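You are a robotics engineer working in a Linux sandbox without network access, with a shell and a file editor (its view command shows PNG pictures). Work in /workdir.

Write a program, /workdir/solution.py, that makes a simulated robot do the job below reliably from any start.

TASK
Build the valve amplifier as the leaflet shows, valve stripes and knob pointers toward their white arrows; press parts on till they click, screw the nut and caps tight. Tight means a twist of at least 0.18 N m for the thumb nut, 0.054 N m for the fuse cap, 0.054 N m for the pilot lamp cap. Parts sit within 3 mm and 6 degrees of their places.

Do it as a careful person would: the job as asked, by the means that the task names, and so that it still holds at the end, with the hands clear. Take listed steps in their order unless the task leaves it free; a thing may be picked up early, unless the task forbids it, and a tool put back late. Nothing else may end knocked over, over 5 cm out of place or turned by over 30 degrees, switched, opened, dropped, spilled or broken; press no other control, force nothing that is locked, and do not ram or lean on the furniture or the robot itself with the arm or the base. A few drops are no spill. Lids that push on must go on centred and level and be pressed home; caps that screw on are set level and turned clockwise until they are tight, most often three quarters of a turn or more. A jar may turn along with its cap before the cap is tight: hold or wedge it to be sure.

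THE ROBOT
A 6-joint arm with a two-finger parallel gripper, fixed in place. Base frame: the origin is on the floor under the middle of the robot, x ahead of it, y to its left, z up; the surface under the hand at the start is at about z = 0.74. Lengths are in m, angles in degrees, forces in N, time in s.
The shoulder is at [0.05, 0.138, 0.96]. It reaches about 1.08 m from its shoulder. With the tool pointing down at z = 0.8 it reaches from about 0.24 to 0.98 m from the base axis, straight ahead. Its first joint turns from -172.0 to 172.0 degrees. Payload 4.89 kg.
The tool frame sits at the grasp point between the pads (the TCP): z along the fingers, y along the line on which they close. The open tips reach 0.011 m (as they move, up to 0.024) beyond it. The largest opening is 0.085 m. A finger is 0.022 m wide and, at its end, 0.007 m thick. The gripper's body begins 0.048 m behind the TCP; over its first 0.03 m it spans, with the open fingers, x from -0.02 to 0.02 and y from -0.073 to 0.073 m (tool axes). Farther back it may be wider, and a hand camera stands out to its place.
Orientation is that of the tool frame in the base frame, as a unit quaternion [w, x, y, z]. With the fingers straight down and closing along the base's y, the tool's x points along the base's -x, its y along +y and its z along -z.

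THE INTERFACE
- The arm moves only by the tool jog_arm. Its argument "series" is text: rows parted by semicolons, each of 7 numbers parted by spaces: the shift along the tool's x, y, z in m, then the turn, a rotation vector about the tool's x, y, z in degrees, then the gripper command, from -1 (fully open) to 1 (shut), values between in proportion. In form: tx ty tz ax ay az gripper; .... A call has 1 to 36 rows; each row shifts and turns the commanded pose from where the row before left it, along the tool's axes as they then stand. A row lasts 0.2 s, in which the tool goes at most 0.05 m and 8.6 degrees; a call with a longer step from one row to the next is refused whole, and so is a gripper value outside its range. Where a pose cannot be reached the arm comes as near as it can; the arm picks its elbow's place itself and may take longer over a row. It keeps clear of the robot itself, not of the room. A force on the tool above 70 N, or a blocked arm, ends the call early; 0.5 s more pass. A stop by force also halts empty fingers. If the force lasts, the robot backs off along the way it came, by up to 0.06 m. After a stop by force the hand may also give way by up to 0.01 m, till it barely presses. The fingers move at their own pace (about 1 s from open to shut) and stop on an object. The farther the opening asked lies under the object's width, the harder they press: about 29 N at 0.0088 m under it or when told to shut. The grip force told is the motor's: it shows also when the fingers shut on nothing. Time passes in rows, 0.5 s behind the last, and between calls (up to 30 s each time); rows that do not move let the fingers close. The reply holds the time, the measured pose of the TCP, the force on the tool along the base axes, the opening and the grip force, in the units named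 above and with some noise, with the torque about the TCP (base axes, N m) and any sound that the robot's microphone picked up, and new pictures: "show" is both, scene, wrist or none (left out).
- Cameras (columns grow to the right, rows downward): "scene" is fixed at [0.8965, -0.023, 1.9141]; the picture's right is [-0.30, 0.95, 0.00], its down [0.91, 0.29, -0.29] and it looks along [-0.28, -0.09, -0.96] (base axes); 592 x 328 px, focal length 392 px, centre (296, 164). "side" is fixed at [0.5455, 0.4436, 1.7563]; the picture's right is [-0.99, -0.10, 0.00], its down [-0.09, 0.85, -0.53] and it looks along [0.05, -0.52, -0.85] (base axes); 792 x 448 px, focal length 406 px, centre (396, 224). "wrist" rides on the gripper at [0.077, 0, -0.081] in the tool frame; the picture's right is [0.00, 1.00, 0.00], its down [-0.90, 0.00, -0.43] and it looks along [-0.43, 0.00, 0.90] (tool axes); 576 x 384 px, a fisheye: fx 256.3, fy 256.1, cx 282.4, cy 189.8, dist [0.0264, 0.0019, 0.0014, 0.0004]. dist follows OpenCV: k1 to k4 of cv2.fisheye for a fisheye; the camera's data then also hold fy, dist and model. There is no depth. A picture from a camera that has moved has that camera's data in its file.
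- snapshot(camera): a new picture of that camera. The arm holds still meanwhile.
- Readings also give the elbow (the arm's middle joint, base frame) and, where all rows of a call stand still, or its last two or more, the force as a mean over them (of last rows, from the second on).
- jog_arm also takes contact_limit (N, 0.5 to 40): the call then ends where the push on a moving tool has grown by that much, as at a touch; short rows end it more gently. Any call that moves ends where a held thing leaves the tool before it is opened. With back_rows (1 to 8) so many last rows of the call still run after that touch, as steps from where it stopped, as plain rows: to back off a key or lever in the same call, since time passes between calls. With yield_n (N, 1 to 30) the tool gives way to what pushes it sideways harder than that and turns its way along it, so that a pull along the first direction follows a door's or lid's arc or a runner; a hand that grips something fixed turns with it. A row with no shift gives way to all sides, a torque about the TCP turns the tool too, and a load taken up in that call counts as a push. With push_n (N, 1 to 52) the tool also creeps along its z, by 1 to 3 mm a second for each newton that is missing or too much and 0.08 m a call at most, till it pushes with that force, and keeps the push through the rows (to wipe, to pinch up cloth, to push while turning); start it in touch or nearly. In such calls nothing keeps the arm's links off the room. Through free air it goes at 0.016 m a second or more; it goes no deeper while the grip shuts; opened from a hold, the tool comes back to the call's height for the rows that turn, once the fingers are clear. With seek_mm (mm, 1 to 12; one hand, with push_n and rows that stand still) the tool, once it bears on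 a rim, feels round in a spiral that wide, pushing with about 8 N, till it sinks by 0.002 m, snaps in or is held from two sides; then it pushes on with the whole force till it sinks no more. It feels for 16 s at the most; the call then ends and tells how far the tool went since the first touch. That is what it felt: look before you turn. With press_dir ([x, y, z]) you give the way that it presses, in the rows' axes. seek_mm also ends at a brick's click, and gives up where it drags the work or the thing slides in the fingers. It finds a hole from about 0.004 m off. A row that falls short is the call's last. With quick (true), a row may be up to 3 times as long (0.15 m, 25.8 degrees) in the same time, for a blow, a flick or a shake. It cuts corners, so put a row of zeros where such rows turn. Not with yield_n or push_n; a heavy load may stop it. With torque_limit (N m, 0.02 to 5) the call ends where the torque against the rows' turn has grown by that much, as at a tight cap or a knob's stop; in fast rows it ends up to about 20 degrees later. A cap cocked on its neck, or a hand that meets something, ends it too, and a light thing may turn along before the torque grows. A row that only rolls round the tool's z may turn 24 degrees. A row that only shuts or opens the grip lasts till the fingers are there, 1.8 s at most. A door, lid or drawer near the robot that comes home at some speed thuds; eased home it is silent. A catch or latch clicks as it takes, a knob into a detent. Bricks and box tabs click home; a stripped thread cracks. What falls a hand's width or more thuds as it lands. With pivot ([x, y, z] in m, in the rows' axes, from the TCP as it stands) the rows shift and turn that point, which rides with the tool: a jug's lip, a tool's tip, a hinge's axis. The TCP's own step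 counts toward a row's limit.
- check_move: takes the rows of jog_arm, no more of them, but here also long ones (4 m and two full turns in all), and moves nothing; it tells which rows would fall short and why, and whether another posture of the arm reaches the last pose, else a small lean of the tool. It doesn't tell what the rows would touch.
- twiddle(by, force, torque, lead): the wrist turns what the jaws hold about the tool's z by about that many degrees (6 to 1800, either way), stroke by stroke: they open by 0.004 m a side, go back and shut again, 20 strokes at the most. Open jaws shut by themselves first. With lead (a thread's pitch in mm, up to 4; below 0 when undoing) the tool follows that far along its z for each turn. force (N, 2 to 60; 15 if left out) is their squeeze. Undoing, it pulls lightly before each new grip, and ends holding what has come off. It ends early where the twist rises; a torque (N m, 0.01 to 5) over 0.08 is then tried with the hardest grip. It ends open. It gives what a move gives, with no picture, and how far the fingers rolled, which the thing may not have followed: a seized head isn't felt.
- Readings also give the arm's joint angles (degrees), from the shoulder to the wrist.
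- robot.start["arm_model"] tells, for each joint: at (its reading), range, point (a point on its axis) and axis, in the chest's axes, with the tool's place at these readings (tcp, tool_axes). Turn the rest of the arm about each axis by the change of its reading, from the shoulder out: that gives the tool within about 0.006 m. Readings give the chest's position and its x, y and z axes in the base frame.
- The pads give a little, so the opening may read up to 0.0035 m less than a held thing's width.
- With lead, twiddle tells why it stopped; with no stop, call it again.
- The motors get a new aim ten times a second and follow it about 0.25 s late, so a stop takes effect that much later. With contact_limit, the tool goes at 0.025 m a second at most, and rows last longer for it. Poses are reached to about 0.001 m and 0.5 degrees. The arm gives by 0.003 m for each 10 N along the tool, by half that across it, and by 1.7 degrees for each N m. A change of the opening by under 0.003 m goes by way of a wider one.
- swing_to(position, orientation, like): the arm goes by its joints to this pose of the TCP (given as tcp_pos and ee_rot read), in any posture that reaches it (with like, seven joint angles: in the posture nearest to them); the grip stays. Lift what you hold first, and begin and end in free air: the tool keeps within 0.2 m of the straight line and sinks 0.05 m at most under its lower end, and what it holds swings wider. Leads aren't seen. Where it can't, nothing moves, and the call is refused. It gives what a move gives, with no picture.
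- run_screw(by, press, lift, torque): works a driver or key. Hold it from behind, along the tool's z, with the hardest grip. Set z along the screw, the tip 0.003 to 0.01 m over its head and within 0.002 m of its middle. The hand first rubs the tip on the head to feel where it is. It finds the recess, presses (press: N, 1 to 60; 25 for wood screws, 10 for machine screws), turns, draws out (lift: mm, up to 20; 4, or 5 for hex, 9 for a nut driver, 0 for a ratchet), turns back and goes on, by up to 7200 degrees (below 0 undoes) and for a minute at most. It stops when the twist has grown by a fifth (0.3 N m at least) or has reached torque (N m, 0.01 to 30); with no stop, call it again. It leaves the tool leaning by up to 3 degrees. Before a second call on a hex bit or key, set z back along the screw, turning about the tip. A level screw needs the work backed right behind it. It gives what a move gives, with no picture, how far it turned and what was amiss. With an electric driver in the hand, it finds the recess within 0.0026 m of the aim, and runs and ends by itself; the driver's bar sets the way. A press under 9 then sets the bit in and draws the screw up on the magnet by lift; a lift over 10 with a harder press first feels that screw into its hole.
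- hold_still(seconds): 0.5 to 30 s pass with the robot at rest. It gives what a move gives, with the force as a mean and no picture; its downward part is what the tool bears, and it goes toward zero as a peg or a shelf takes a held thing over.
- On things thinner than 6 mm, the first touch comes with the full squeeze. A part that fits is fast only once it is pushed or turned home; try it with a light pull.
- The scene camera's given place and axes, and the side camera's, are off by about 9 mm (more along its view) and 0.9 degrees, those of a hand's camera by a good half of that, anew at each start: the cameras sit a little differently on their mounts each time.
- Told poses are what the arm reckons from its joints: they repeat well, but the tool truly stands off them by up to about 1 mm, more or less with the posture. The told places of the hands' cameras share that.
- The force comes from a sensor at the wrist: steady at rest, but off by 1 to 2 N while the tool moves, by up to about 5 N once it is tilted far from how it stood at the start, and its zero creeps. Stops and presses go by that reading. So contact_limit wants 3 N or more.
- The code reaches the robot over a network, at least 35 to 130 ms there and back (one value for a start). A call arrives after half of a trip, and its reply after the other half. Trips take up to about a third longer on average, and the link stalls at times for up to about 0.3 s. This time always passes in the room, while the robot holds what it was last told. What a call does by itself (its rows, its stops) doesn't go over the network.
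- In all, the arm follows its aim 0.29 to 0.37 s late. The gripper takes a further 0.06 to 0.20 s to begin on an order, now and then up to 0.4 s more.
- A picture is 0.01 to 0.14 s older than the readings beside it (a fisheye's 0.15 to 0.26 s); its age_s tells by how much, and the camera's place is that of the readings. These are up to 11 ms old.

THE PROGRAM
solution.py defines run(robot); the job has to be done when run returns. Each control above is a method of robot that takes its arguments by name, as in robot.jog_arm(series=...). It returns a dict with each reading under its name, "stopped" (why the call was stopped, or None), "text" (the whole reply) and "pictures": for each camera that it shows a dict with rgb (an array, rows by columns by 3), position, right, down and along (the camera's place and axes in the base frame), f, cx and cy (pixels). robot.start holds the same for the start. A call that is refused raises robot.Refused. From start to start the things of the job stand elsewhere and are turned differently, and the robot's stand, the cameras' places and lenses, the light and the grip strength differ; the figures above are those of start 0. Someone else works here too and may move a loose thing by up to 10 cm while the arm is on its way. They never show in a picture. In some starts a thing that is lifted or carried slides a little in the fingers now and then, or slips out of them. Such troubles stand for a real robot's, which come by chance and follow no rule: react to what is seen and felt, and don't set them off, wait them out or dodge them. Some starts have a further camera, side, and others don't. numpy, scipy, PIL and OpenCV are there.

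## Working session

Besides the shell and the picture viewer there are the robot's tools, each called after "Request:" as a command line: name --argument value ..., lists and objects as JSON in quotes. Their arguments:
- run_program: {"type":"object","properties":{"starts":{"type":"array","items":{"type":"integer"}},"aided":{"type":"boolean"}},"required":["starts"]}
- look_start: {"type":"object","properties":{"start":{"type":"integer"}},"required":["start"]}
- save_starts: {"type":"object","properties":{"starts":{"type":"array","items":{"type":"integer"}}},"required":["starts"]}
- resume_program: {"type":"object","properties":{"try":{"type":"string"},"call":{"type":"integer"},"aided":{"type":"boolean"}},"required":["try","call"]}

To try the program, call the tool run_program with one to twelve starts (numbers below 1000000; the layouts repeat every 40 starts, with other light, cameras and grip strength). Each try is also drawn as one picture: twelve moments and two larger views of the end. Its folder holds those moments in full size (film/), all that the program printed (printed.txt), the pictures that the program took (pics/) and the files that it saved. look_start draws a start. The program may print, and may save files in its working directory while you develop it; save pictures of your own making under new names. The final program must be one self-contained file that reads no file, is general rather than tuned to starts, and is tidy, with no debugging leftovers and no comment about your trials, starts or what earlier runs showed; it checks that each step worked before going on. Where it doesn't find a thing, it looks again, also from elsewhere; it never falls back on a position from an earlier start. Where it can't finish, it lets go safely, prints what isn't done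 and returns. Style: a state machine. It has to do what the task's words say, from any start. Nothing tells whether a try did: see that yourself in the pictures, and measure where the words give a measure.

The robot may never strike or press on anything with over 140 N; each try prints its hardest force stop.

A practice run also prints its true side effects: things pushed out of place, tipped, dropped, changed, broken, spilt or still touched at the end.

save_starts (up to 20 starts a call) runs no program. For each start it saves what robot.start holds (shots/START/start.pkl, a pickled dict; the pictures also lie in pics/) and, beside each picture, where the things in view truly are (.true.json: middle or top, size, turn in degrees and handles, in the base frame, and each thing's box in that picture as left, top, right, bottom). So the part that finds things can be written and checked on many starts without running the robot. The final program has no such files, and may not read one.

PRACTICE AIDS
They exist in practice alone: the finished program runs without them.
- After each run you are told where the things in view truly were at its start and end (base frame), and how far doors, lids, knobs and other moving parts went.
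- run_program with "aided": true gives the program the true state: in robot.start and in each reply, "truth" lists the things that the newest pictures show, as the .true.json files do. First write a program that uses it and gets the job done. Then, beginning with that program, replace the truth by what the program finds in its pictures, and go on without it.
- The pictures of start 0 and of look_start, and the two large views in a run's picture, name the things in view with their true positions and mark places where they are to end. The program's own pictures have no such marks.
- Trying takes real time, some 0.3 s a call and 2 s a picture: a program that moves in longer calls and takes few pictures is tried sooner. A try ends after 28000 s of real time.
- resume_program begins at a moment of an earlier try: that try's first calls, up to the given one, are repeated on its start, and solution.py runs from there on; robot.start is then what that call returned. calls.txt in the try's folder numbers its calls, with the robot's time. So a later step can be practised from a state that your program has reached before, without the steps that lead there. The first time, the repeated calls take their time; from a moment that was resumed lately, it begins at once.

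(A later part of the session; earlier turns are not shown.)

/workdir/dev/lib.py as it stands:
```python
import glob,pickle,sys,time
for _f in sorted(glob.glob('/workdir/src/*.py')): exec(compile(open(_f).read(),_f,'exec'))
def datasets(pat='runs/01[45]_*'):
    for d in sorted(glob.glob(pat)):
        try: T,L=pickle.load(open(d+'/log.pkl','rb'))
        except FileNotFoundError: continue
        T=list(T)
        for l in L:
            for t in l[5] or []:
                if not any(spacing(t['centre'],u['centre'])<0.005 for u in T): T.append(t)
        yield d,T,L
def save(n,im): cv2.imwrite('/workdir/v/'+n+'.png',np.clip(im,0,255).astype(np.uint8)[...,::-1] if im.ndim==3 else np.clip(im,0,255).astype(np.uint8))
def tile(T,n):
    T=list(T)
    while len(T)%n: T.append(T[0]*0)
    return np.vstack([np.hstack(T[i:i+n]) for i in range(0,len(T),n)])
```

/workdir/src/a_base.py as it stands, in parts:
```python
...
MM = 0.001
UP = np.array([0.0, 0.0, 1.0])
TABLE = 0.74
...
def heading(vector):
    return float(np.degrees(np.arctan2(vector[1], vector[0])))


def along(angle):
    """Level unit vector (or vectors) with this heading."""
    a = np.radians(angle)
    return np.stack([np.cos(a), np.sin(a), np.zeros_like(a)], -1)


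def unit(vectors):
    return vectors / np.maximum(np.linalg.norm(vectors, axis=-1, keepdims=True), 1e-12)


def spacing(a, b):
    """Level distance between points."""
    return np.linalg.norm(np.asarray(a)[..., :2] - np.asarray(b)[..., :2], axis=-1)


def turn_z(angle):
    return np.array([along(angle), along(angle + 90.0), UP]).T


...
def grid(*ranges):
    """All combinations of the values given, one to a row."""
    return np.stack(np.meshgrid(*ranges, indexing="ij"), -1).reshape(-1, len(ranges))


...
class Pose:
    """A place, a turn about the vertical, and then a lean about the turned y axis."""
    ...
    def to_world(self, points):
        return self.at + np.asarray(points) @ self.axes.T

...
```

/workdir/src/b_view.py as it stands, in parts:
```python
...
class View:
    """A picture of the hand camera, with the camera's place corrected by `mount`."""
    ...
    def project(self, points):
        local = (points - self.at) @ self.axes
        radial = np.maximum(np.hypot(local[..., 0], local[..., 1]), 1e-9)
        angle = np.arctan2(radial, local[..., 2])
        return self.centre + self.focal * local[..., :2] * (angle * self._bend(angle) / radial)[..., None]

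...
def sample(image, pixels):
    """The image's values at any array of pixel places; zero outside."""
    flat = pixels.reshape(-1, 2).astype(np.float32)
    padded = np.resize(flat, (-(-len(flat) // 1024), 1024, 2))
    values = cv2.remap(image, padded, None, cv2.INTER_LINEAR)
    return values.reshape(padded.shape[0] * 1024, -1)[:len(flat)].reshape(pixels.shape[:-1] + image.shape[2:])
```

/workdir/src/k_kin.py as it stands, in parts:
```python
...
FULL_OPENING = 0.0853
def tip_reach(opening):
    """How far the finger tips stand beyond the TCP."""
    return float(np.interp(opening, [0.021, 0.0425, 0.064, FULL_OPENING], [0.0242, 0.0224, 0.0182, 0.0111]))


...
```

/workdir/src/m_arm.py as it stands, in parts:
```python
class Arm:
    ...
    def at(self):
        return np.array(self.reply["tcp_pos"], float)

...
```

View /workdir/v/a.png

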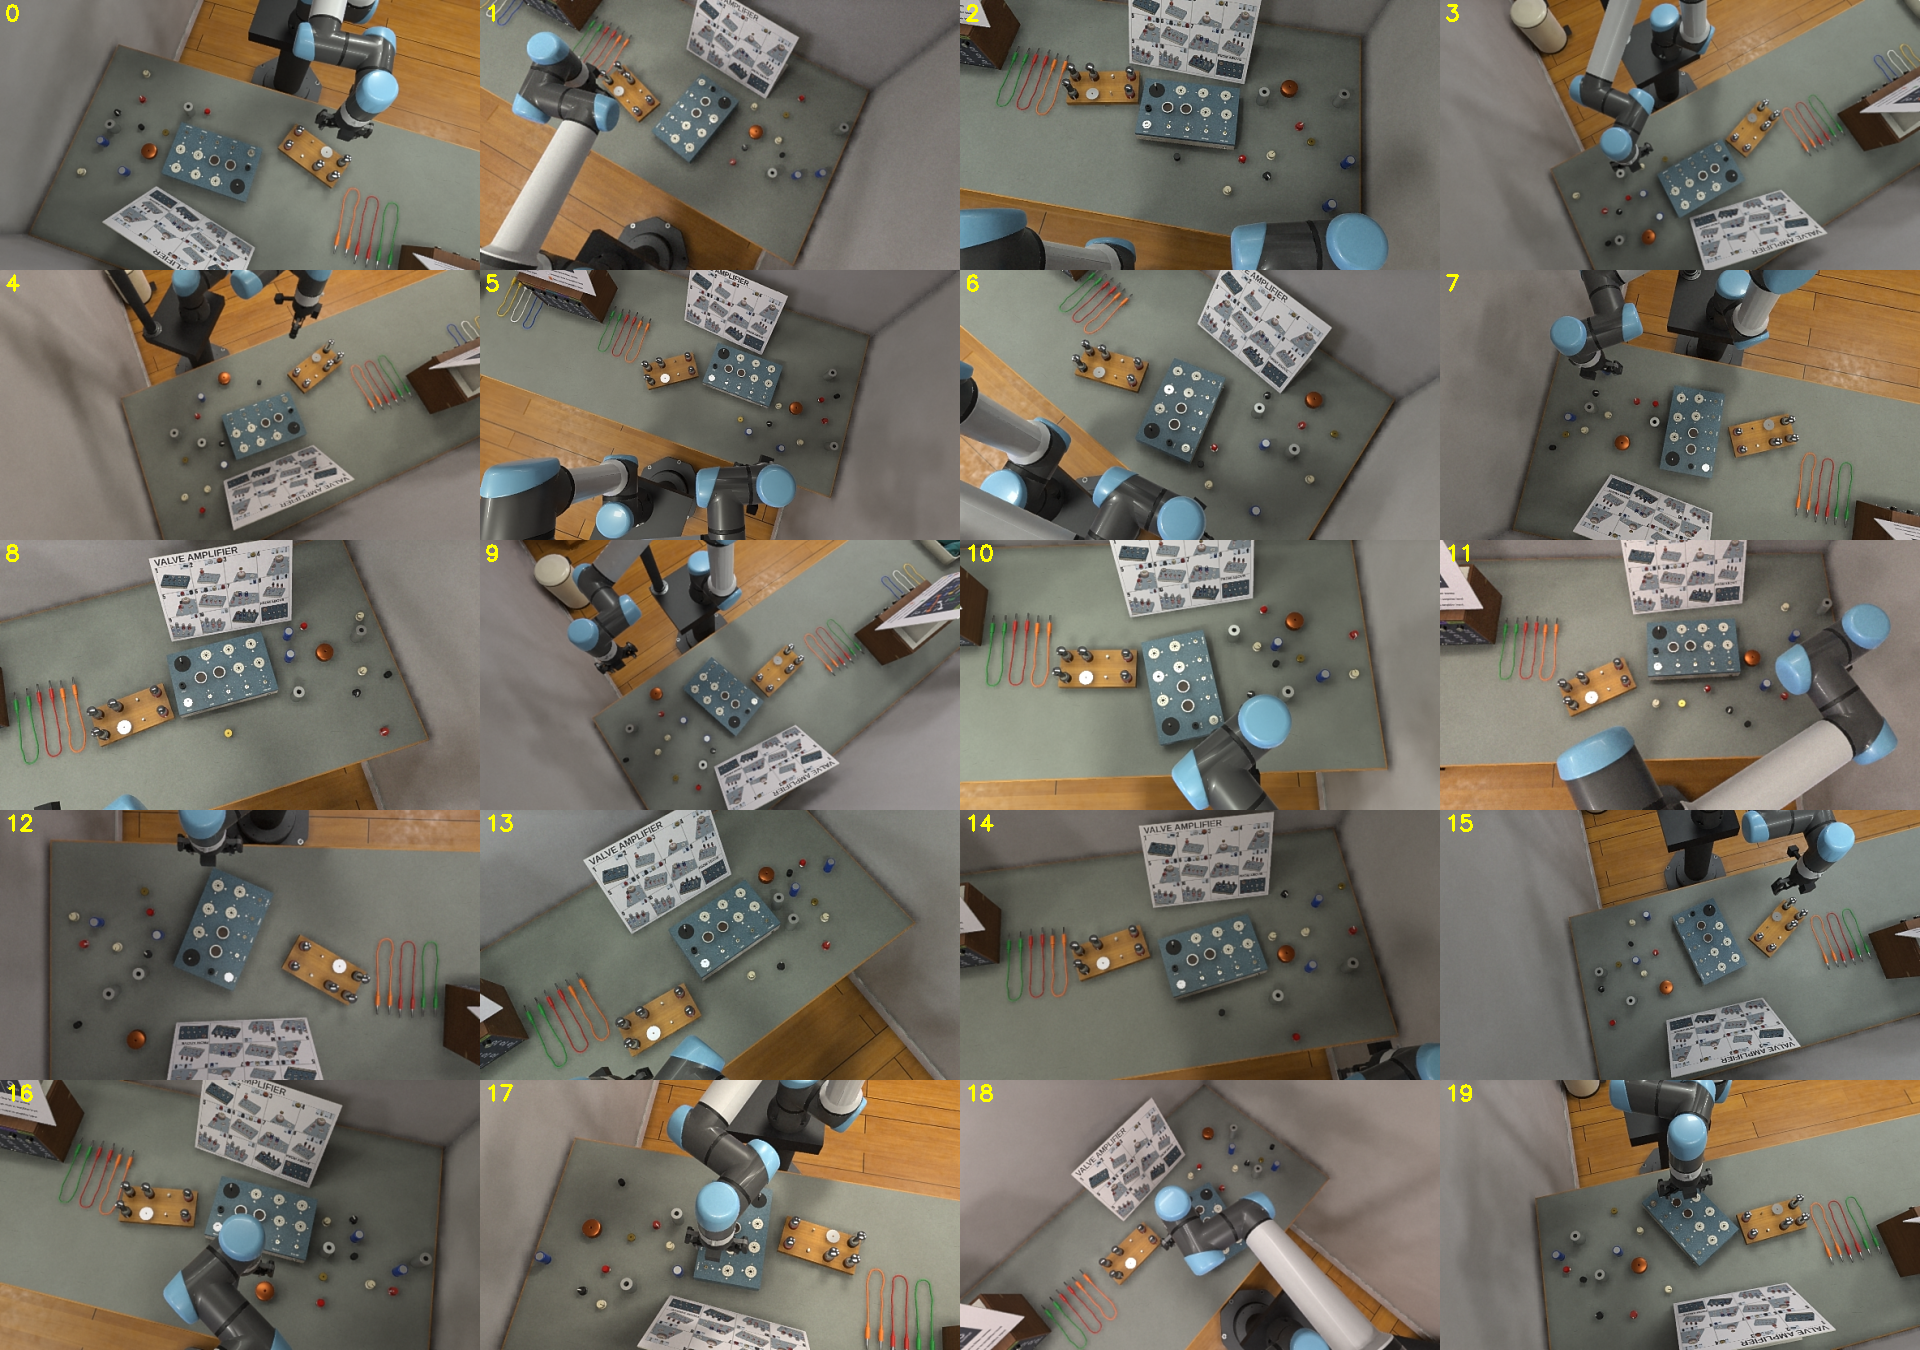

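```bash
cd /workdir; cat > dev/old.py <<'E'
exec(open('/workdir/dev/lib.py').read())
d0=np.load('/workdir/d0.npy')
def oldlogs():
    for r in ('008','009','010','011','012'):
        L=pickle.load(open(f'/workdir/runs/{r}_start0/log.pkl','rb'))
        for tag,rep in L:
            w,x,y,z=rep['ee_rot']; A=Rotation.from_quat([x,y,z,w]).as_matrix()
            pose=Pose(np.array(rep['tcp_pos']),heading(A[:,1])-90,float(np.degrees(np.arctan2(A[2,0],-A[2,2]))))
            yield r,tag,rep['pictures']['wrist'],pose,rep['gripper_width']
E
cat > dev/t3.py <<'E'
exec(open('/workdir/dev/old.py').read())
print(d0)
O=list(oldlogs())
print([(r,t) for r,t,*_ in O])
E
python3 dev/t3.py; python3 - <<'E'
import pickle,numpy as np
for k in range(0,40):
    s=pickle.load(open(f'/workdir/shots/{k}/start.pkl','rb'))
    print(k,np.round(s['tcp_pos'],2),np.round(s['ee_rot'],2),np.round(s['joint angles'][-1]),'side' in s['pictures'],end=' | ' if k%2==0 else '\n')
E
```

```text
[-0.00229742  0.00072343 -0.00587307  0.00849749 -0.00024844  0.00084979]
[('008', 'trafo:above'), ('008', 'trafo:gripped'), ('008', 'trafo:held'), ('008', 'trafo:hover'), ('008', 'trafo:in'), ('008', 'trafo:done'), ('008', 'washer:above'), ('008', 'washer:gripped'), ('008', 'washer:held'), ('008', 'washer:hover'), ('008', 'washer:in'), ('008', 'washer:done'), ('008', 'nut:above'), ('008', 'nut:gripped'), ('008', 'nut:held'), ('008', 'nut:hover'), ('008', 'nut:in'), ('008', 'nut:tw'), ('008', 'nut:tw'), ('008', 'nut:tw'), ('008', 'nut:tw'), ('008', 'nut:done'), ('009', 'bulb:above'), ('009', 'bulb:gripped'), ('009', 'bulb:held'), ('009', 'bulb:hover'), ('009', 'bulb:in'), ('009', 'bulb:left'), ('009', 'fuse:above'), ('009', 'fuse:gripped'), ('009', 'fuse:held'), ('009', 'fuse:hover'), ('009', 'fuse:in'), ('009', 'fuse:left'),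 ('010', 'lampcap:above'), ('010', 'lampcap:gripped'), ('010', 'lampcap:held'), ('010', 'lampcap:hover'), ('010', 'lampcap:in'), ('010', 'lampcap:tw'), ('010', 'lampcap:done'), ('010', 'fusecap:above'), ('010', 'fusecap:gripped'), ('010', 'fusecap:held'), ('010', 'fusecap:hover'), ('010', 'fusecap:in'), ('010', 'fusecap:tw'), ('010', 'fusecap:done'), ('011', 'red:above'), ('011', 'red:gripped'), ('011', 'red:held'), ('011', 'red:hover'), ('011', 'red:in'), ('011', 'red:left'), ('011', 'cream:above'), ('011', 'cream:gripped'), ('011', 'cream:held'), ('011', 'cream:hover'), ('011', 'cream:in'), ('011', 'cream:left'), ('011', 'cap:above'), ('011', 'cap:gripped'), ('011', 'cap:held'), ('011', 'cap:hover'), ('011', 'cap:in'), ('011', 'cap:left'), ('012', 'rect:above'), ('012', 'rect:gripped'), ('012', 'rect:held'), ('012', 'rect:hover'), ('012', 'rect:in'), ('012', 'rect:left'), ('012', 'power:above'), ('012', 'power:gripped'), ('012', 'power:held'), ('012', 'power:hover'), ('012', 'power:in'), ('012', 'power:left'), ('012', 'small:above'), ('012', 'small:gripped'), ('012', 'small:held'), ('012', 'small:hover'), ('012', 'small:in'), ('012', 'small:left'), ('012', 'shield:above'), ('012', 'shield:gripped'), ('012', 'shield:held'), ('012', 'shield:hover'), ('012', 'shield:in'), ('012', 'shield:left')]
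0 [0.56 0.17 1.05] [0. 0. 1. 0.] 4.0 True | 1 [0.56 0.26 1.05] [0. 0. 1. 0.] 13.0 True
2 [ 0.28 -0.37  1.1 ] [0. 0. 1. 0.] -77.0 True | 3 [ 0.5  -0.36  1.  ] [0. 0. 1. 0.] -52.0 True
4 [ 0.55 -0.09  1.08] [-0.  0.  1. -0.] -25.0 True | 5 [ 0.36 -0.38  1.11] [0. 0. 1. 0.] -68.0 True
6 [ 0.29 -0.4   1.03] [0. 0. 1. 0.] -77.0 True | 7 [ 0.44 -0.36  1.04] [0. 0. 1. 0.] -58.0 True
8 [0.47 0.35 1.07] [0. 0. 1. 0.] 27.0 True | 9 [ 0.24 -0.48  1.02] [0. 0. 1. 0.] -85.0 True
10 [ 0.47 -0.32  1.07] [0. 0. 1. 0.] -53.0 True | 11 [ 0.46 -0.45  1.11] [0. 0. 1. 0.] -61.0 True
12 [ 0.38 -0.21  1.03] [ 0. -0.  1.  0.] -53.0 True | 13 [0.53 0.29 1.04] [ 0. -0.  1.  0.] 17.0 True
14 [ 0.28 -0.35  1.09] [0. 0. 1. 0.] -76.0 True | 15 [0.57 0.12 1.04] [0. 0. 1. 0.] -2.0 True
16 [ 0.47 -0.1   1.03] [ 0. -0.  1.  0.] -32.0 True | 17 [ 0.63 -0.15  1.02] [ 0. -0.  1.  0.] -28.0 True
18 [0.56 0.   1.02] [0. 0. 1. 0.] -15.0 True | 19 [ 0.55 -0.08  1.08] [0. 0. 1. 0.] -25.0 True
20 [ 0.58 -0.02  1.02] [0. 0. 1. 0.] -17.0 True | 21 [ 0.45 -0.39  1.05] [0. 0. 1. 0.] -58.0 True
22 [ 0.53 -0.29  1.04] [0. 0. 1. 0.] -46.0 True | 23 [0.59 0.05 1.02] [0. 0. 1. 0.] -9.0 True
24 [ 0.25 -0.4   1.01] [0. 0. 1. 0.] -82.0 True | 25 [ 0.56 -0.05  1.04] [ 0. -0.  1.  0.] -21.0 True
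26 [0.57 0.28 1.09] [-0. -0.  1.  0.] 15.0 True | 27 [0.57 0.05 1.08] [ 0. -0.  1.  0.] -9.0 True
28 [ 0.63 -0.16  1.05] [ 0. -0.  1.  0.] -29.0 True | 29 [0.57 0.08 1.01] [0. 0. 1. 0.] -6.0 True
30 [ 0.55 -0.25  1.03] [ 0. -0.  1. -0.] -42.0 True | 31 [ 0.43 -0.06  1.01] [ 0. -0.  1.  0.] -30.0 True
32 [0.52 0.21 1.09] [0. 0. 1. 0.] 9.0 True | 33 [ 0.5  -0.29  1.1 ] [-0.  0.  1.  0.] -48.0 True
34 [ 0.31 -0.41  1.11] [ 0. -0.  1.  0.] -75.0 True | 35 [ 0.44 -0.13  1.06] [ 0. -0.  1.  0.] -39.0 True
36 [0.55 0.14 1.01] [0. 0. 1. 0.] 1.0 True | 37 [ 0.4  -0.47  1.07] [0. 0. 1. 0.] -68.0 True
38 [ 0.62 -0.15  1.09] [0. 0. 1. 0.] -28.0 True | 39 [0.42 0.17 1.05] [ 0. -0.  1.  0.] 6.0 True
```

```bash
cd /workdir; cat > dev/t3.py <<'E'
exec(open('/workdir/dev/old.py').read())
O=list(oldlogs())
def sheet(suffix,box,s,n,name):
    T=[]
    for r,t,pic,pose,w in O:
        if t.endswith(suffix):
            x0,y0,x1,y1=box
            im=cv2.resize(pic['rgb'][y0:y1,x0:x1],None,fx=s,fy=s,interpolation=cv2.INTER_CUBIC).copy()
            cv2.putText(im,t+' %.3f'%pose.at[2],(3,14),0,0.5,(255,255,0),1); T.append(im)
    save(name,tile(T,n))
sheet(':above',(212,120,352,280),2.6,5,'a')
sheet(':hover',(202,140,362,340),2.2,5,'b')
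E
python3 dev/t3.py
```

```text
(no output)
```

View /workdir/v/a.png

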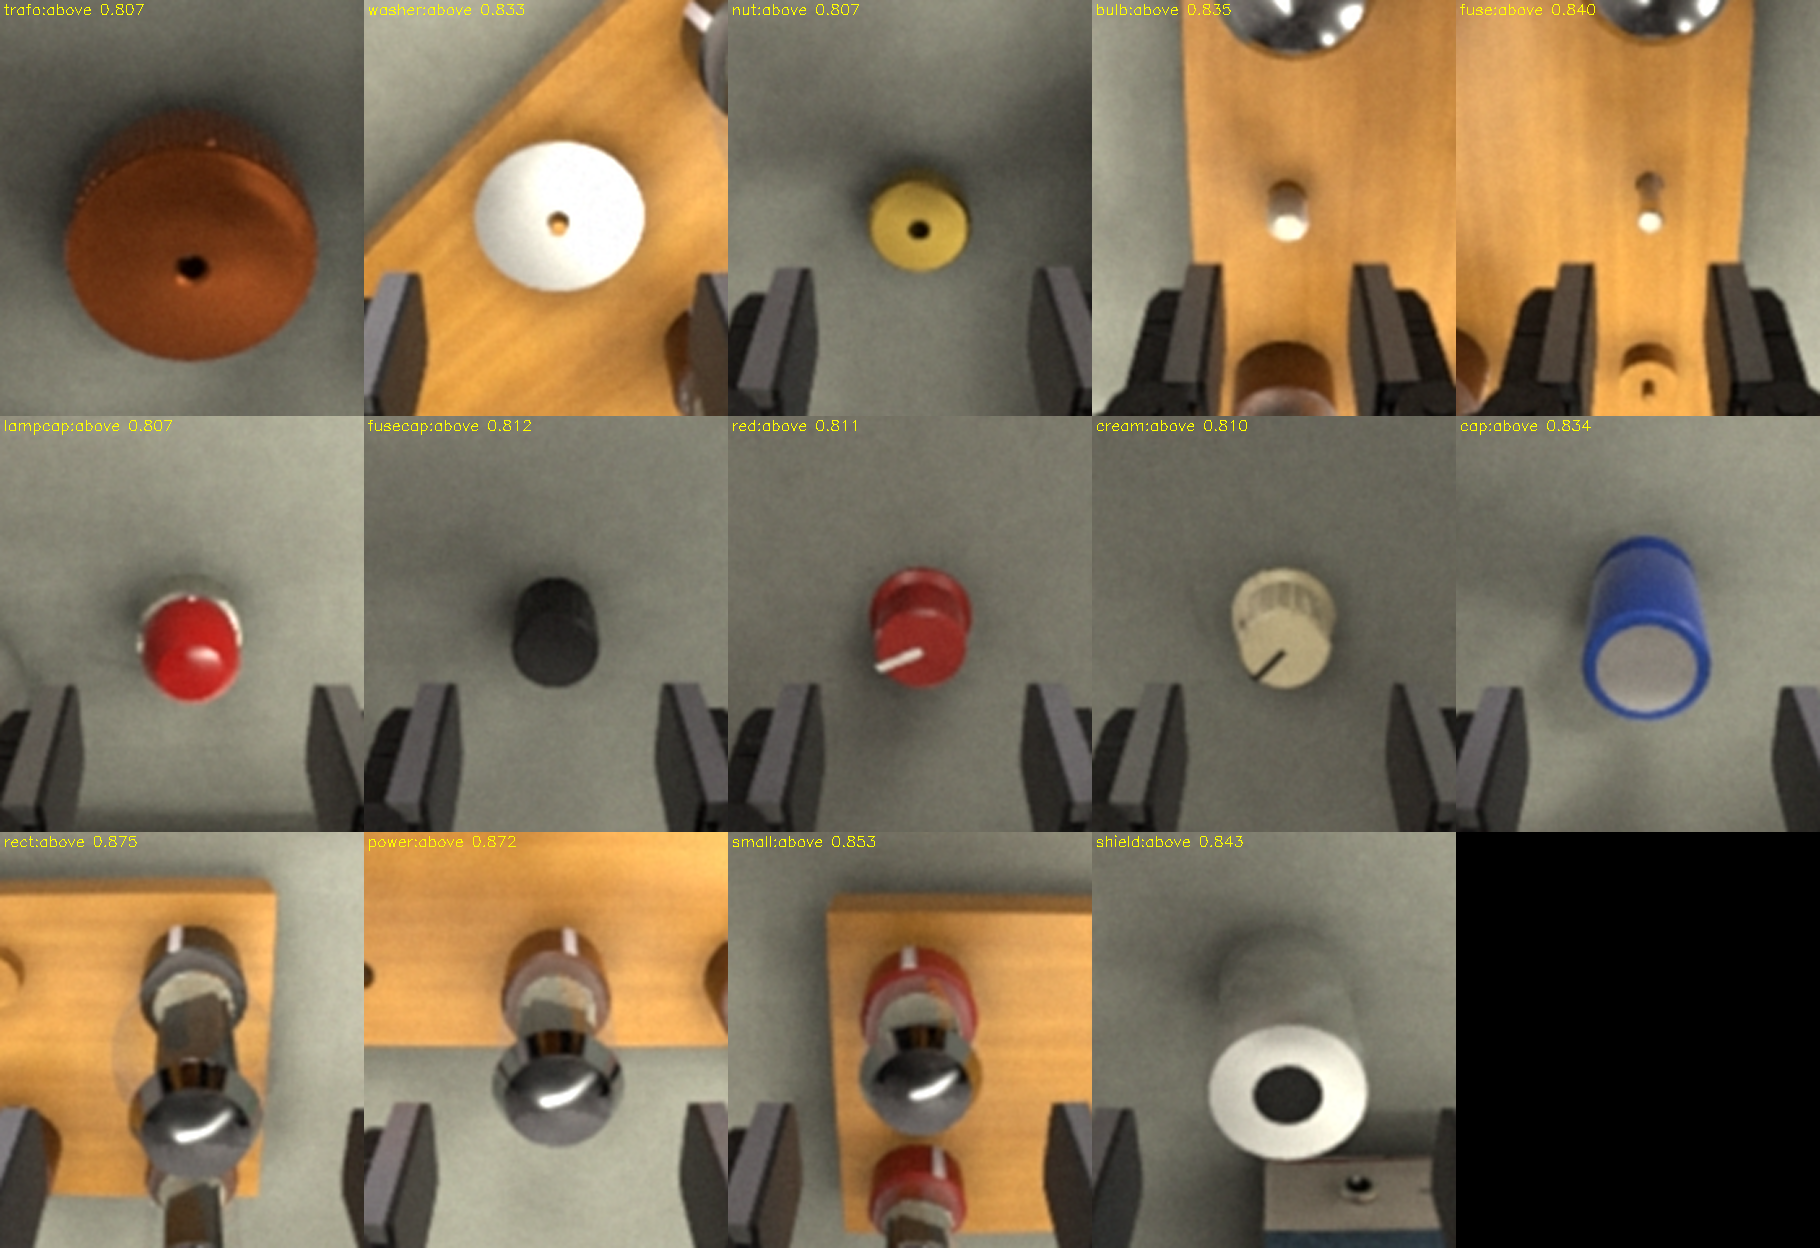

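View /workdir/v/b.png

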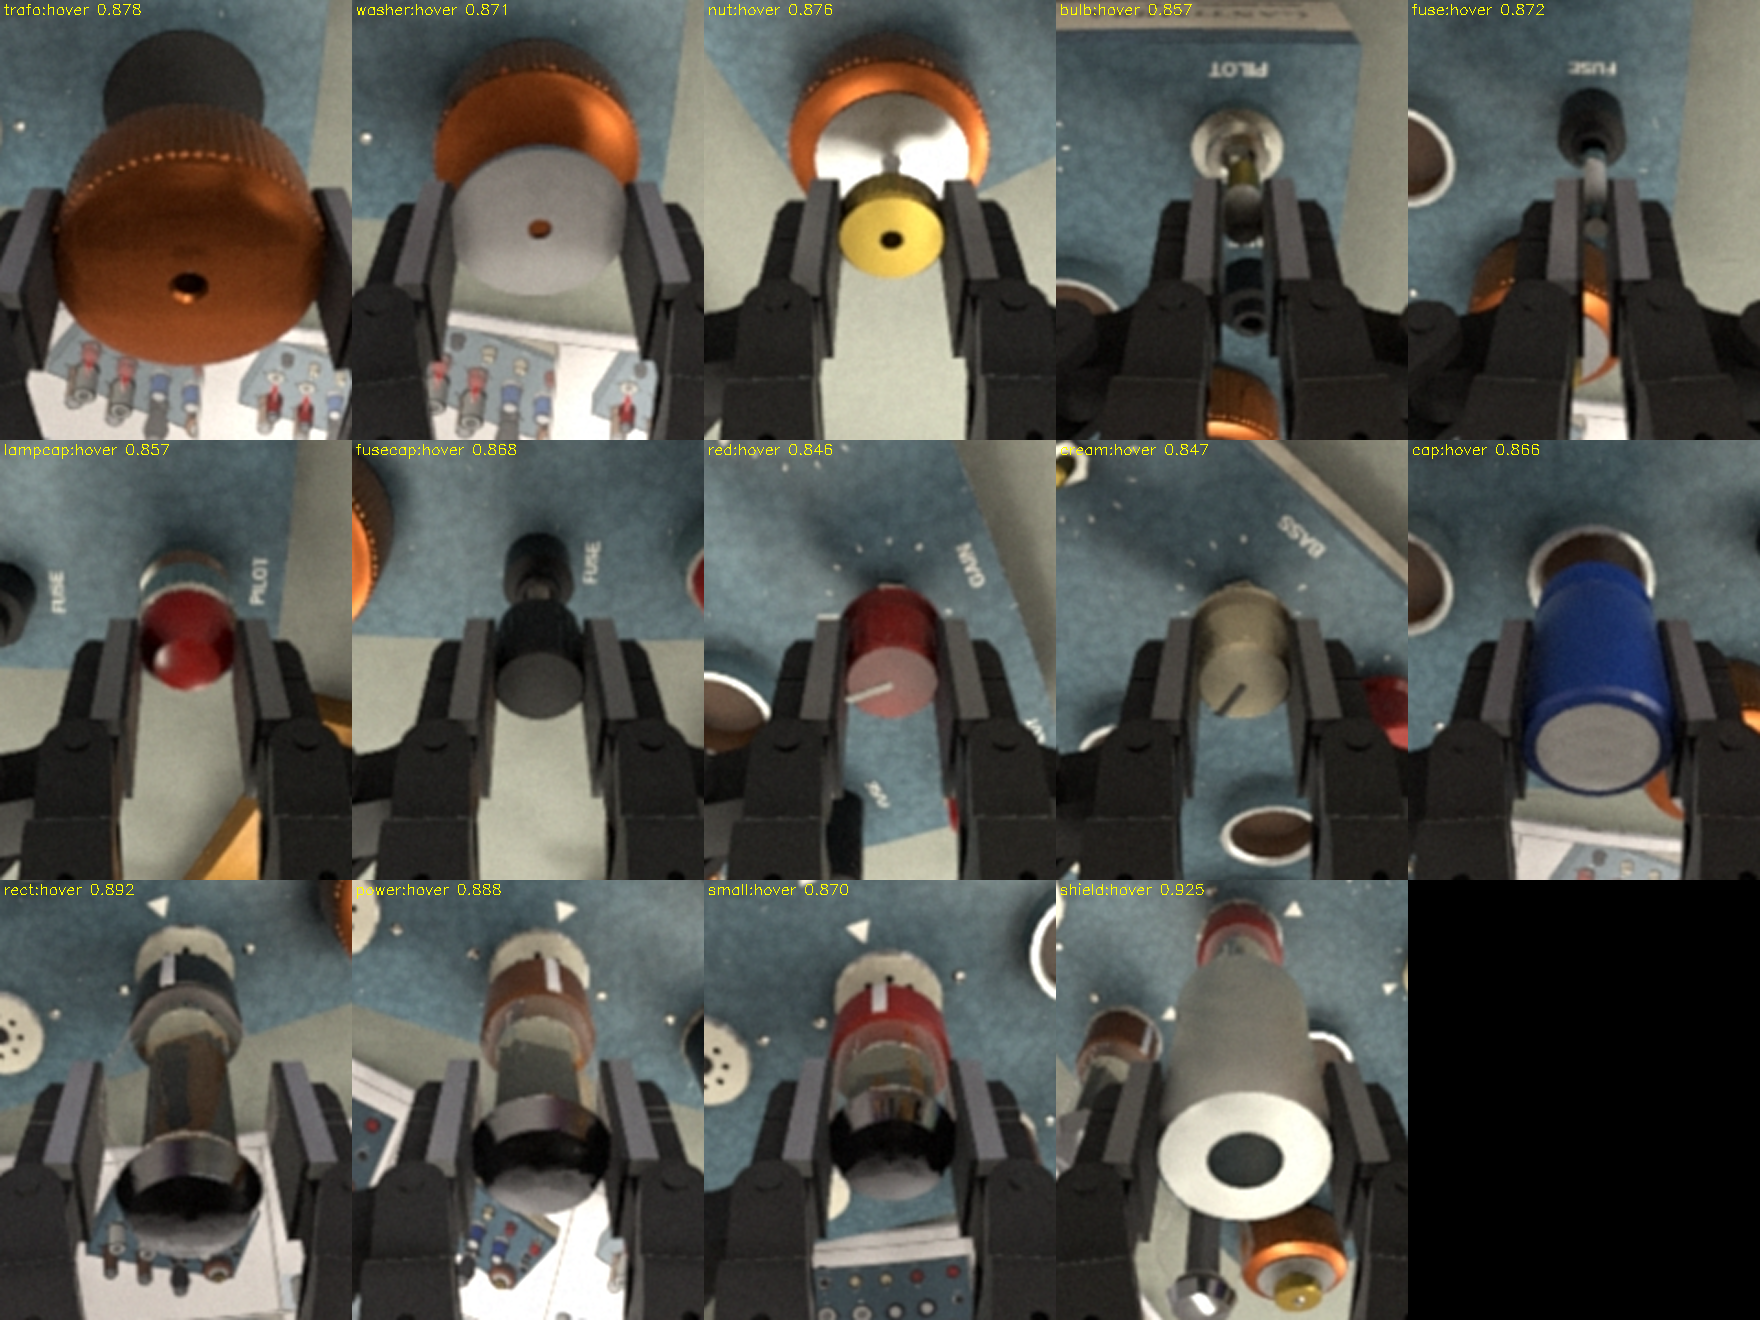

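```bash
cd /workdir; cat > dev/t2.py <<'E'
exec(open('/workdir/dev/lib.py').read())
def feats(rgb):
    L=np.log(cv2.GaussianBlur(rgb.astype(np.float32),(0,0),0.7)+8); return np.dstack([L[...,0]-L[...,1],L[...,2]-L[...,1],L[...,1]])
from collections import defaultdict
C=defaultdict(list)
for d,T,L in datasets():
    V=[View(l[1]) for l in L]
    g=grid(np.arange(.45,.85,.01),np.arange(-50,30,1.5)); P=along(g[:,1])*g[:,:1]+UP*TABLE
    S=[]
    for v in V[:6]:
        uv=v.project(P); ok=(uv[:,1]>5)&(uv[:,1]<220)&(abs(uv[:,0]-282)<230); S.append(sample(feats(v.rgb),uv[ok]))
    S=np.vstack(S); m=np.median(S,0)
    for r in (0.15,0.08,0.05,0.04,0.04): m=np.median(S[np.linalg.norm(S[:,:2]-m[:2],axis=1)<r],0)
    per=[]
    for v in V:
        F=feats(v.rgb)-m
        mm=F[np.linalg.norm(F[...,:2],axis=2)<0.03]; per.append(np.median(mm,0))
        def add(n,P):
            uv=v.project(P); ok=(uv[:,1]>5)&(uv[:,1]<220)&(abs(uv[:,0]-282)<230)
            if ok.all(): C[n].append(np.median(sample(F,uv),0))
        for t in T:
            c=np.array(t['centre']); c[2]=t['foot_top_z'][1]; ring=along(np.arange(0,360,30.))
            n=t['name']
            if 'knob' in n: add(n,c+ring*.004)
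            if 'transf' in n: add(n,c+ring*.017)
            if 'shield' in n: add('hole',c+ring*.002); add('annulus',c+ring*.015)
            if 'capac' in n:
                add('captop',c+ring*.003); h=unit((v.at-c)*[1,1,0])
                if spacing(v.at,c)>0.15: add('capside',(c+h*.015-UP*.02)[None])
            if 'washer' in n:
                add(n,c+ring*.012); R=Pose(c-turn_z(t['yaw'])@[-0.032,-0.034,0.012],t['yaw']); add('wood',R.to_world(grid([-.01,0,.01],[-.01,0,.01],[0])))
            if 'chassis' in n:
                c[2]=.796; R=Pose(c,t['yaw']); add('teal',R.to_world(grid([-.09,0,.09],[-.03,.03],[0]))); add('socket',R.to_world([.04,.066,.003]+ring*.013))
    per=np.array(per); print(d,m.round(2),per.min(0).round(2),per.max(0).round(2))
for n,s in C.items():
    s=np.array(s); print(f'{n:18s}',len(s),*[np.percentile(s[:,i],[3,15,50,85,97]).round(2) for i in range(3)])
E
python3 dev/t2.py; cat cal0.py | head -60
```

```text
runs/014_start0 [ 0.01 -0.12  5.16] [-0.   -0.   -0.28] [0.   0.01 0.14]
runs/014_start4 [-0.01 -0.11  5.03] [-0.   -0.   -0.27] [0.   0.   0.09]
runs/015_start1 [ 0.02 -0.12  4.86] [-0.   -0.   -0.22] [0.   0.01 0.26]
runs/015_start10 [ 0.02 -0.11  5.04] [-0.   -0.   -0.25] [0.   0.   0.15]
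runs/015_start12 [-0.02 -0.08  4.98] [-0.   -0.01 -0.28] [0.01 0.   0.16]
runs/015_start17 [-0.03 -0.07  4.98] [-0.   -0.01 -0.26] [0.   0.   0.25]
runs/015_start38 [ 0.01 -0.12  4.97] [-0.   -0.   -0.32] [0.   0.   0.18]
runs/015_start6 [ 0.   -0.1   4.88] [-0.   -0.01 -0.31] [0.01 0.   0.24]
runs/015_start7 [ 0.01 -0.09  5.03] [-0.   -0.   -0.23] [0.01 0.   0.25]
wood               70 [0.25 0.28 0.31 0.32 0.33] [-0.63 -0.59 -0.55 -0.44 -0.4 ] [-0.1  -0.    0.1   0.2   0.29]
hole               92 [-0.01  0.01  0.03  0.04  0.05] [-0.01  0.01  0.03  0.04  0.08] [-1.65 -1.29 -0.57 -0.02  0.5 ]
annulus            83 [0.   0.01 0.02 0.03 0.03] [-0.    0.02  0.03  0.04  0.05] [-0.35 -0.28 -0.08  0.06  0.19]
cream knob         102 [0.01 0.04 0.06 0.07 0.08] [-0.13 -0.12 -0.1  -0.07 -0.02] [-0.14  0.05  0.25  0.42  0.52]
teal               81 [-0.2  -0.19 -0.18 -0.15 -0.14] [0.13 0.13 0.14 0.15 0.15] [-0.36 -0.28 -0.19 -0.09  0.05]
socket             119 [-0.05 -0.01  0.02  0.03  0.04] [-0.01 -0.01  0.01  0.05  0.1 ] [-0.08  0.12  0.32  0.49  0.57]
ring transformer   45 [0.59 0.63 0.65 0.66 0.67] [-0.65 -0.64 -0.62 -0.55 -0.46] [-1.04 -0.93 -0.84 -0.6  -0.42]
captop             94 [-0.1  -0.02  0.02  0.03  0.04] [0.02 0.03 0.06 0.19 0.4 ] [-0.35 -0.19 -0.06  0.06  0.35]
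capside            94 [-0.44 -0.41 -0.35 -0.25 -0.15] [0.52 0.66 0.75 0.81 0.84] [-1.41 -1.22 -1.08 -0.9  -0.61]
red knob           59 [0.06 0.32 0.65 0.85 1.  ] [-0.05 -0.04 -0.01  0.01  0.03] [-1.1  -0.78 -0.52 -0.2   0.01]
black knob         32 [0.01 0.01 0.02 0.04 0.05] [0.   0.01 0.04 0.05 0.06] [-1.17 -1.07 -0.75 -0.52 -0.36]
clamping washer    64 [-0.01 -0.    0.02  0.06  0.19] [-0.2   0.01  0.05  0.09  0.12] [0.05 0.13 0.41 0.59 0.68]
from util import *
from scipy.optimize import least_squares
from scipy.spatial.transform import Rotation as Rot
def corr(c,d,intr=None):
    c=dict(c); M=np.array([c['right'],c['down'],c['along']]).T
    U,_,Vt=np.linalg.svd(M);M=U@Vt
    c['position']=np.array(c['position'])+M@d[:3]; M=M@Rot.from_rotvec(d[3:6]).as_matrix()
    c['right'],c['down'],c['along']=M.T
    if intr is not None:
        c['f']+=intr[0];c['fy']+=intr[0];c['cx']+=intr[1];c['cy']+=intr[2]
    return c
AR=np.array([(-.035,.041),(.04,.041),(.115,.041),(.056,-.027),(.124,-.027),(-.055,-.05),(.005,-.05),(.065,-.05),(.125,-.05)])
def frame(x,y,a): return np.array([x,y,0]),np.array([np.cos(a),np.sin(a),0]),np.array([-np.sin(a),np.cos(a),0])
def blob(c,P,ex,ey,half=0.007):
    res=0.0002
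    im=rect(c,P-ex*half-ey*half,ex,ey,2*half,2*half,res,cv2.INTER_LINEAR).astype(float)[...,0]
    if np.percentile(im,3)<25: return None
    bg=np.median(im); pk=im.max()
    if pk-bg<50: return None
    n,lab,st,ce=cv2.connectedComponentsWithStats((im>bg+0.5*(pk-bg)).astype(np.uint8))
    best=None
    for i in range(1,n):
        x,y,w,h,ar=st[i]
        if x==0 or y==0 or x+w>=im.shape[1] or y+h>=im.shape[0] or not 8<ar*0.04<45: continue
        best=i
    if best is None: return None
    m=cv2.dilate((lab==best).astype(np.uint8),np.ones((9,9)))>0
    w=np.clip(im-bg-0.2*(pk-bg),0,None)*m
    j,i=np.mgrid[:im.shape[0],:im.shape[1]]
    return proj(c,P+ex*((w*i).sum()/w.sum()*res-half)+ey*((w*j).sum()/w.sum()*res-half))
if __name__=='__main__':
  L=pickle.load(open('runs/005_start0/log.pkl','rb'))
  C=[r['pictures']['wrist'] for t,r in L if t=='chassis']
  o,ex,ey=frame(0.706,-0.184,np.radians(-91))
  P=o+AR[:,:1]*ex+AR[:,1:]*ey+[0,0,0.79]; d=np.zeros(6)
  for it in range(3):
    obs=[(k,j,blob(corr(c,d),P[j],ex,ey,0.008 if it==0 else 0.006)) for k,c in enumerate(C) for j in range(9)]
    obs=[o_ for o_ in obs if o_[2] is not None]
    for useI in (1,0):
      def f(x):
        cs=[corr(c,x[:6],x[6:9]*useI) for c in C];Q=x[9:].reshape(9,3)
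        return np.concatenate([proj(cs[k],Q[j])-uv for k,j,uv in obs])
      s=least_squares(f,np.r_[d,0,0,0,P.ravel()],loss='soft_l1',f_scale=0.3,x_scale='jac')
      print(len(obs),np.median(abs(s.fun)),s.fun.std(),np.round(s.x[:3]*1e3,2),np.round(np.degrees(s.x[3:6]),3),np.round(s.x[6:9],2))
    d=s.x[:6];P=s.x[9:].reshape(9,3)
  print(np.round(np.c_[(P-o)@ex,(P-o)@ey,P[:,2]]*1e3,2))
  r=s.fun.reshape(-1,2)
  for k in range(len(C)): print(k,np.round(r[[o_[0]==k for o_ in obs]].mean(0),2),np.round(r[[o_[0]==k for o_ in obs]].std(0),2))
  print(L[0][1].keys())
  np.save('d0.npy',d)
```

```bash
cd /workdir; cat > dev/t3.py <<'E'
exec(open('/workdir/dev/old.py').read())
O=list(oldlogs())
# hand model overlay
def boxes(opening):
    h=opening/2*1000; tip=tip_reach(opening)*1000
    B=[]
    for s in (-1,1):
        B+=[(-11,11,s*h,s*(h+8),-tip,-tip+19),(-11,11,s*h,s*(h+14),-tip+19,-tip+38),(-14,14,s*h,s*(h+31),-tip+38,-tip+60)]
    B+=[(-20,20,-73,73,48,80)]
    return B
T=[]
for r,t,pic,pose,w in O:
    if t in('trafo:above','fuse:hover','red:hover','shield:hover'):
        v=View(pic,d0); im=pic['rgb'].copy()
        for b in boxes(w):
            P=pose.to_world(grid(b[0:2],b[2:4],b[4:6])*MM); uv=v.project(P)
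            cv2.polylines(im,[cv2.convexHull(uv.astype(np.int32))],True,(255,255,0),1)
        T.append(im); print(t,w)
D=list(datasets())
for d,_,L in D[:2]:
    l=L[0]; v=View(l[1]); im=l[1]['rgb'].copy(); pose=Pose(l[2],l[3],l[4])
    for b in boxes(FULL_OPENING):
        P=pose.to_world(grid(b[0:2],b[2:4],b[4:6])*MM); uv=v.project(P)
        cv2.polylines(im,[cv2.convexHull(uv.astype(np.int32))],True,(255,255,0),1)
    T.append(im)
save('a',tile(T,3))
E
python3 dev/t3.py; grep -h -i "twiddle" runs/010_start0/calls.txt runs/008_start0/calls.txt | head -8; grep -h -i -E "strokes|rolled" runs/010_start0/printed.txt runs/008_start0/printed.txt | cut -c1-420 | head -8
```

```text
trafo:above 0.0853
fuse:hover 0.0065
red:hover 0.0218
shield:hover 0.0388
111 199.0 s twiddle
114 251.8 s twiddle
117 291.9 s twiddle
120 305.1 s twiddle
264 526.4 s twiddle
265 538.2 s twiddle
266 549.9 s twiddle
267 562.0 s twiddle
twiddle 0.07 t526.4 [0.6375, -0.058, 0.8479] F [-1.2, -0.2, 1.0] T [0.02, -0.16, -0.01] w 0.0354 0.0 yaw -29.7 the twist at the wrist rose to the torque asked for {'mean force': [-1.23, -0.35, 1.26], 'fingers rolled': 425.0, 'strokes': 5}
twiddle 0.07 t538.2 [0.6374, -0.058, 0.848] F [-0.8, -0.2, 0.0] T [0.03, -0.1, -0.01] w 0.0354 0.1 yaw -33.0 the twist at the wrist rose to the torque asked for {'mean force': [-0.66, -0.06, -0.05], 'fingers rolled': 1.0, 'strokes': 2}
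twiddle 0.09 t549.9 [0.6374, -0.058, 0.848] F [-0.8, 0.1, 0.1] T [-0.02, -0.1, -0.02] w 0.0354 0.0 yaw -37.1 the twist at the wrist rose to the torque asked for {'mean force': [-0.93, -0.07, 0.14], 'fingers rolled': 1.0, 'strokes': 2}
twiddle 0.12 t562.0 [0.6373, -0.0579, 0.8482] F [-1.0, 0.2, -0.5] T [-0.04, -0.15, 0.0] w 0.0354 0.1 yaw -47.5 the twist at the wrist rose to the torque asked for {'mean force': [-1.0, 0.05, -0.48], 'fingers rolled': 1.0, 'strokes': 2}
twiddle 0.15 t574.0 [0.6372, -0.0577, 0.8482] F [-0.5, -0.4, 0.0] T [0.04, -0.06, -0.01] w 0.0354 0.0 yaw -57.2 the twist at the wrist rose to the torque asked for {'mean force': [-0.45, -0.39, 0.05], 'fingers rolled': 1.0, 'strokes': 2}
twiddle 0.2 t586.0 [0.6372, -0.0575, 0.8483] F [-1.3, -0.3, 0.3] T [0.04, -0.17, -0.02] w 0.036 0.1 yaw -68.0 the twist at the wrist rose to the torque asked for {'mean force': [-1.18, -0.14, 0.35], 'fingers rolled': 7.0, 'strokes': 2}
twiddle 0.25 t598.6 [0.6374, -0.0569, 0.8482] F [-0.1, -0.1, 0.1] T [0.0, -0.01, -0.01] w 0.0354 0.0 yaw -85.5 the twist at the wrist rose to the torque asked for {'mean force': [-0.09, 0.12, 0.19], 'fingers rolled': 16.0, 'strokes': 2}
twiddle 0.3 t611.2 [0.6378, -0.0567, 0.8483] F [-1.2, -0.2, -0.2] T [0.04, -0.16, -0.02] w 0.0354 0.1 yaw -110.6 the twist at the wrist rose to the torque asked for {'mean force': [-1.23, -0.14, -0.13], 'fingers rolled': 22.0, 'strokes': 2}
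```

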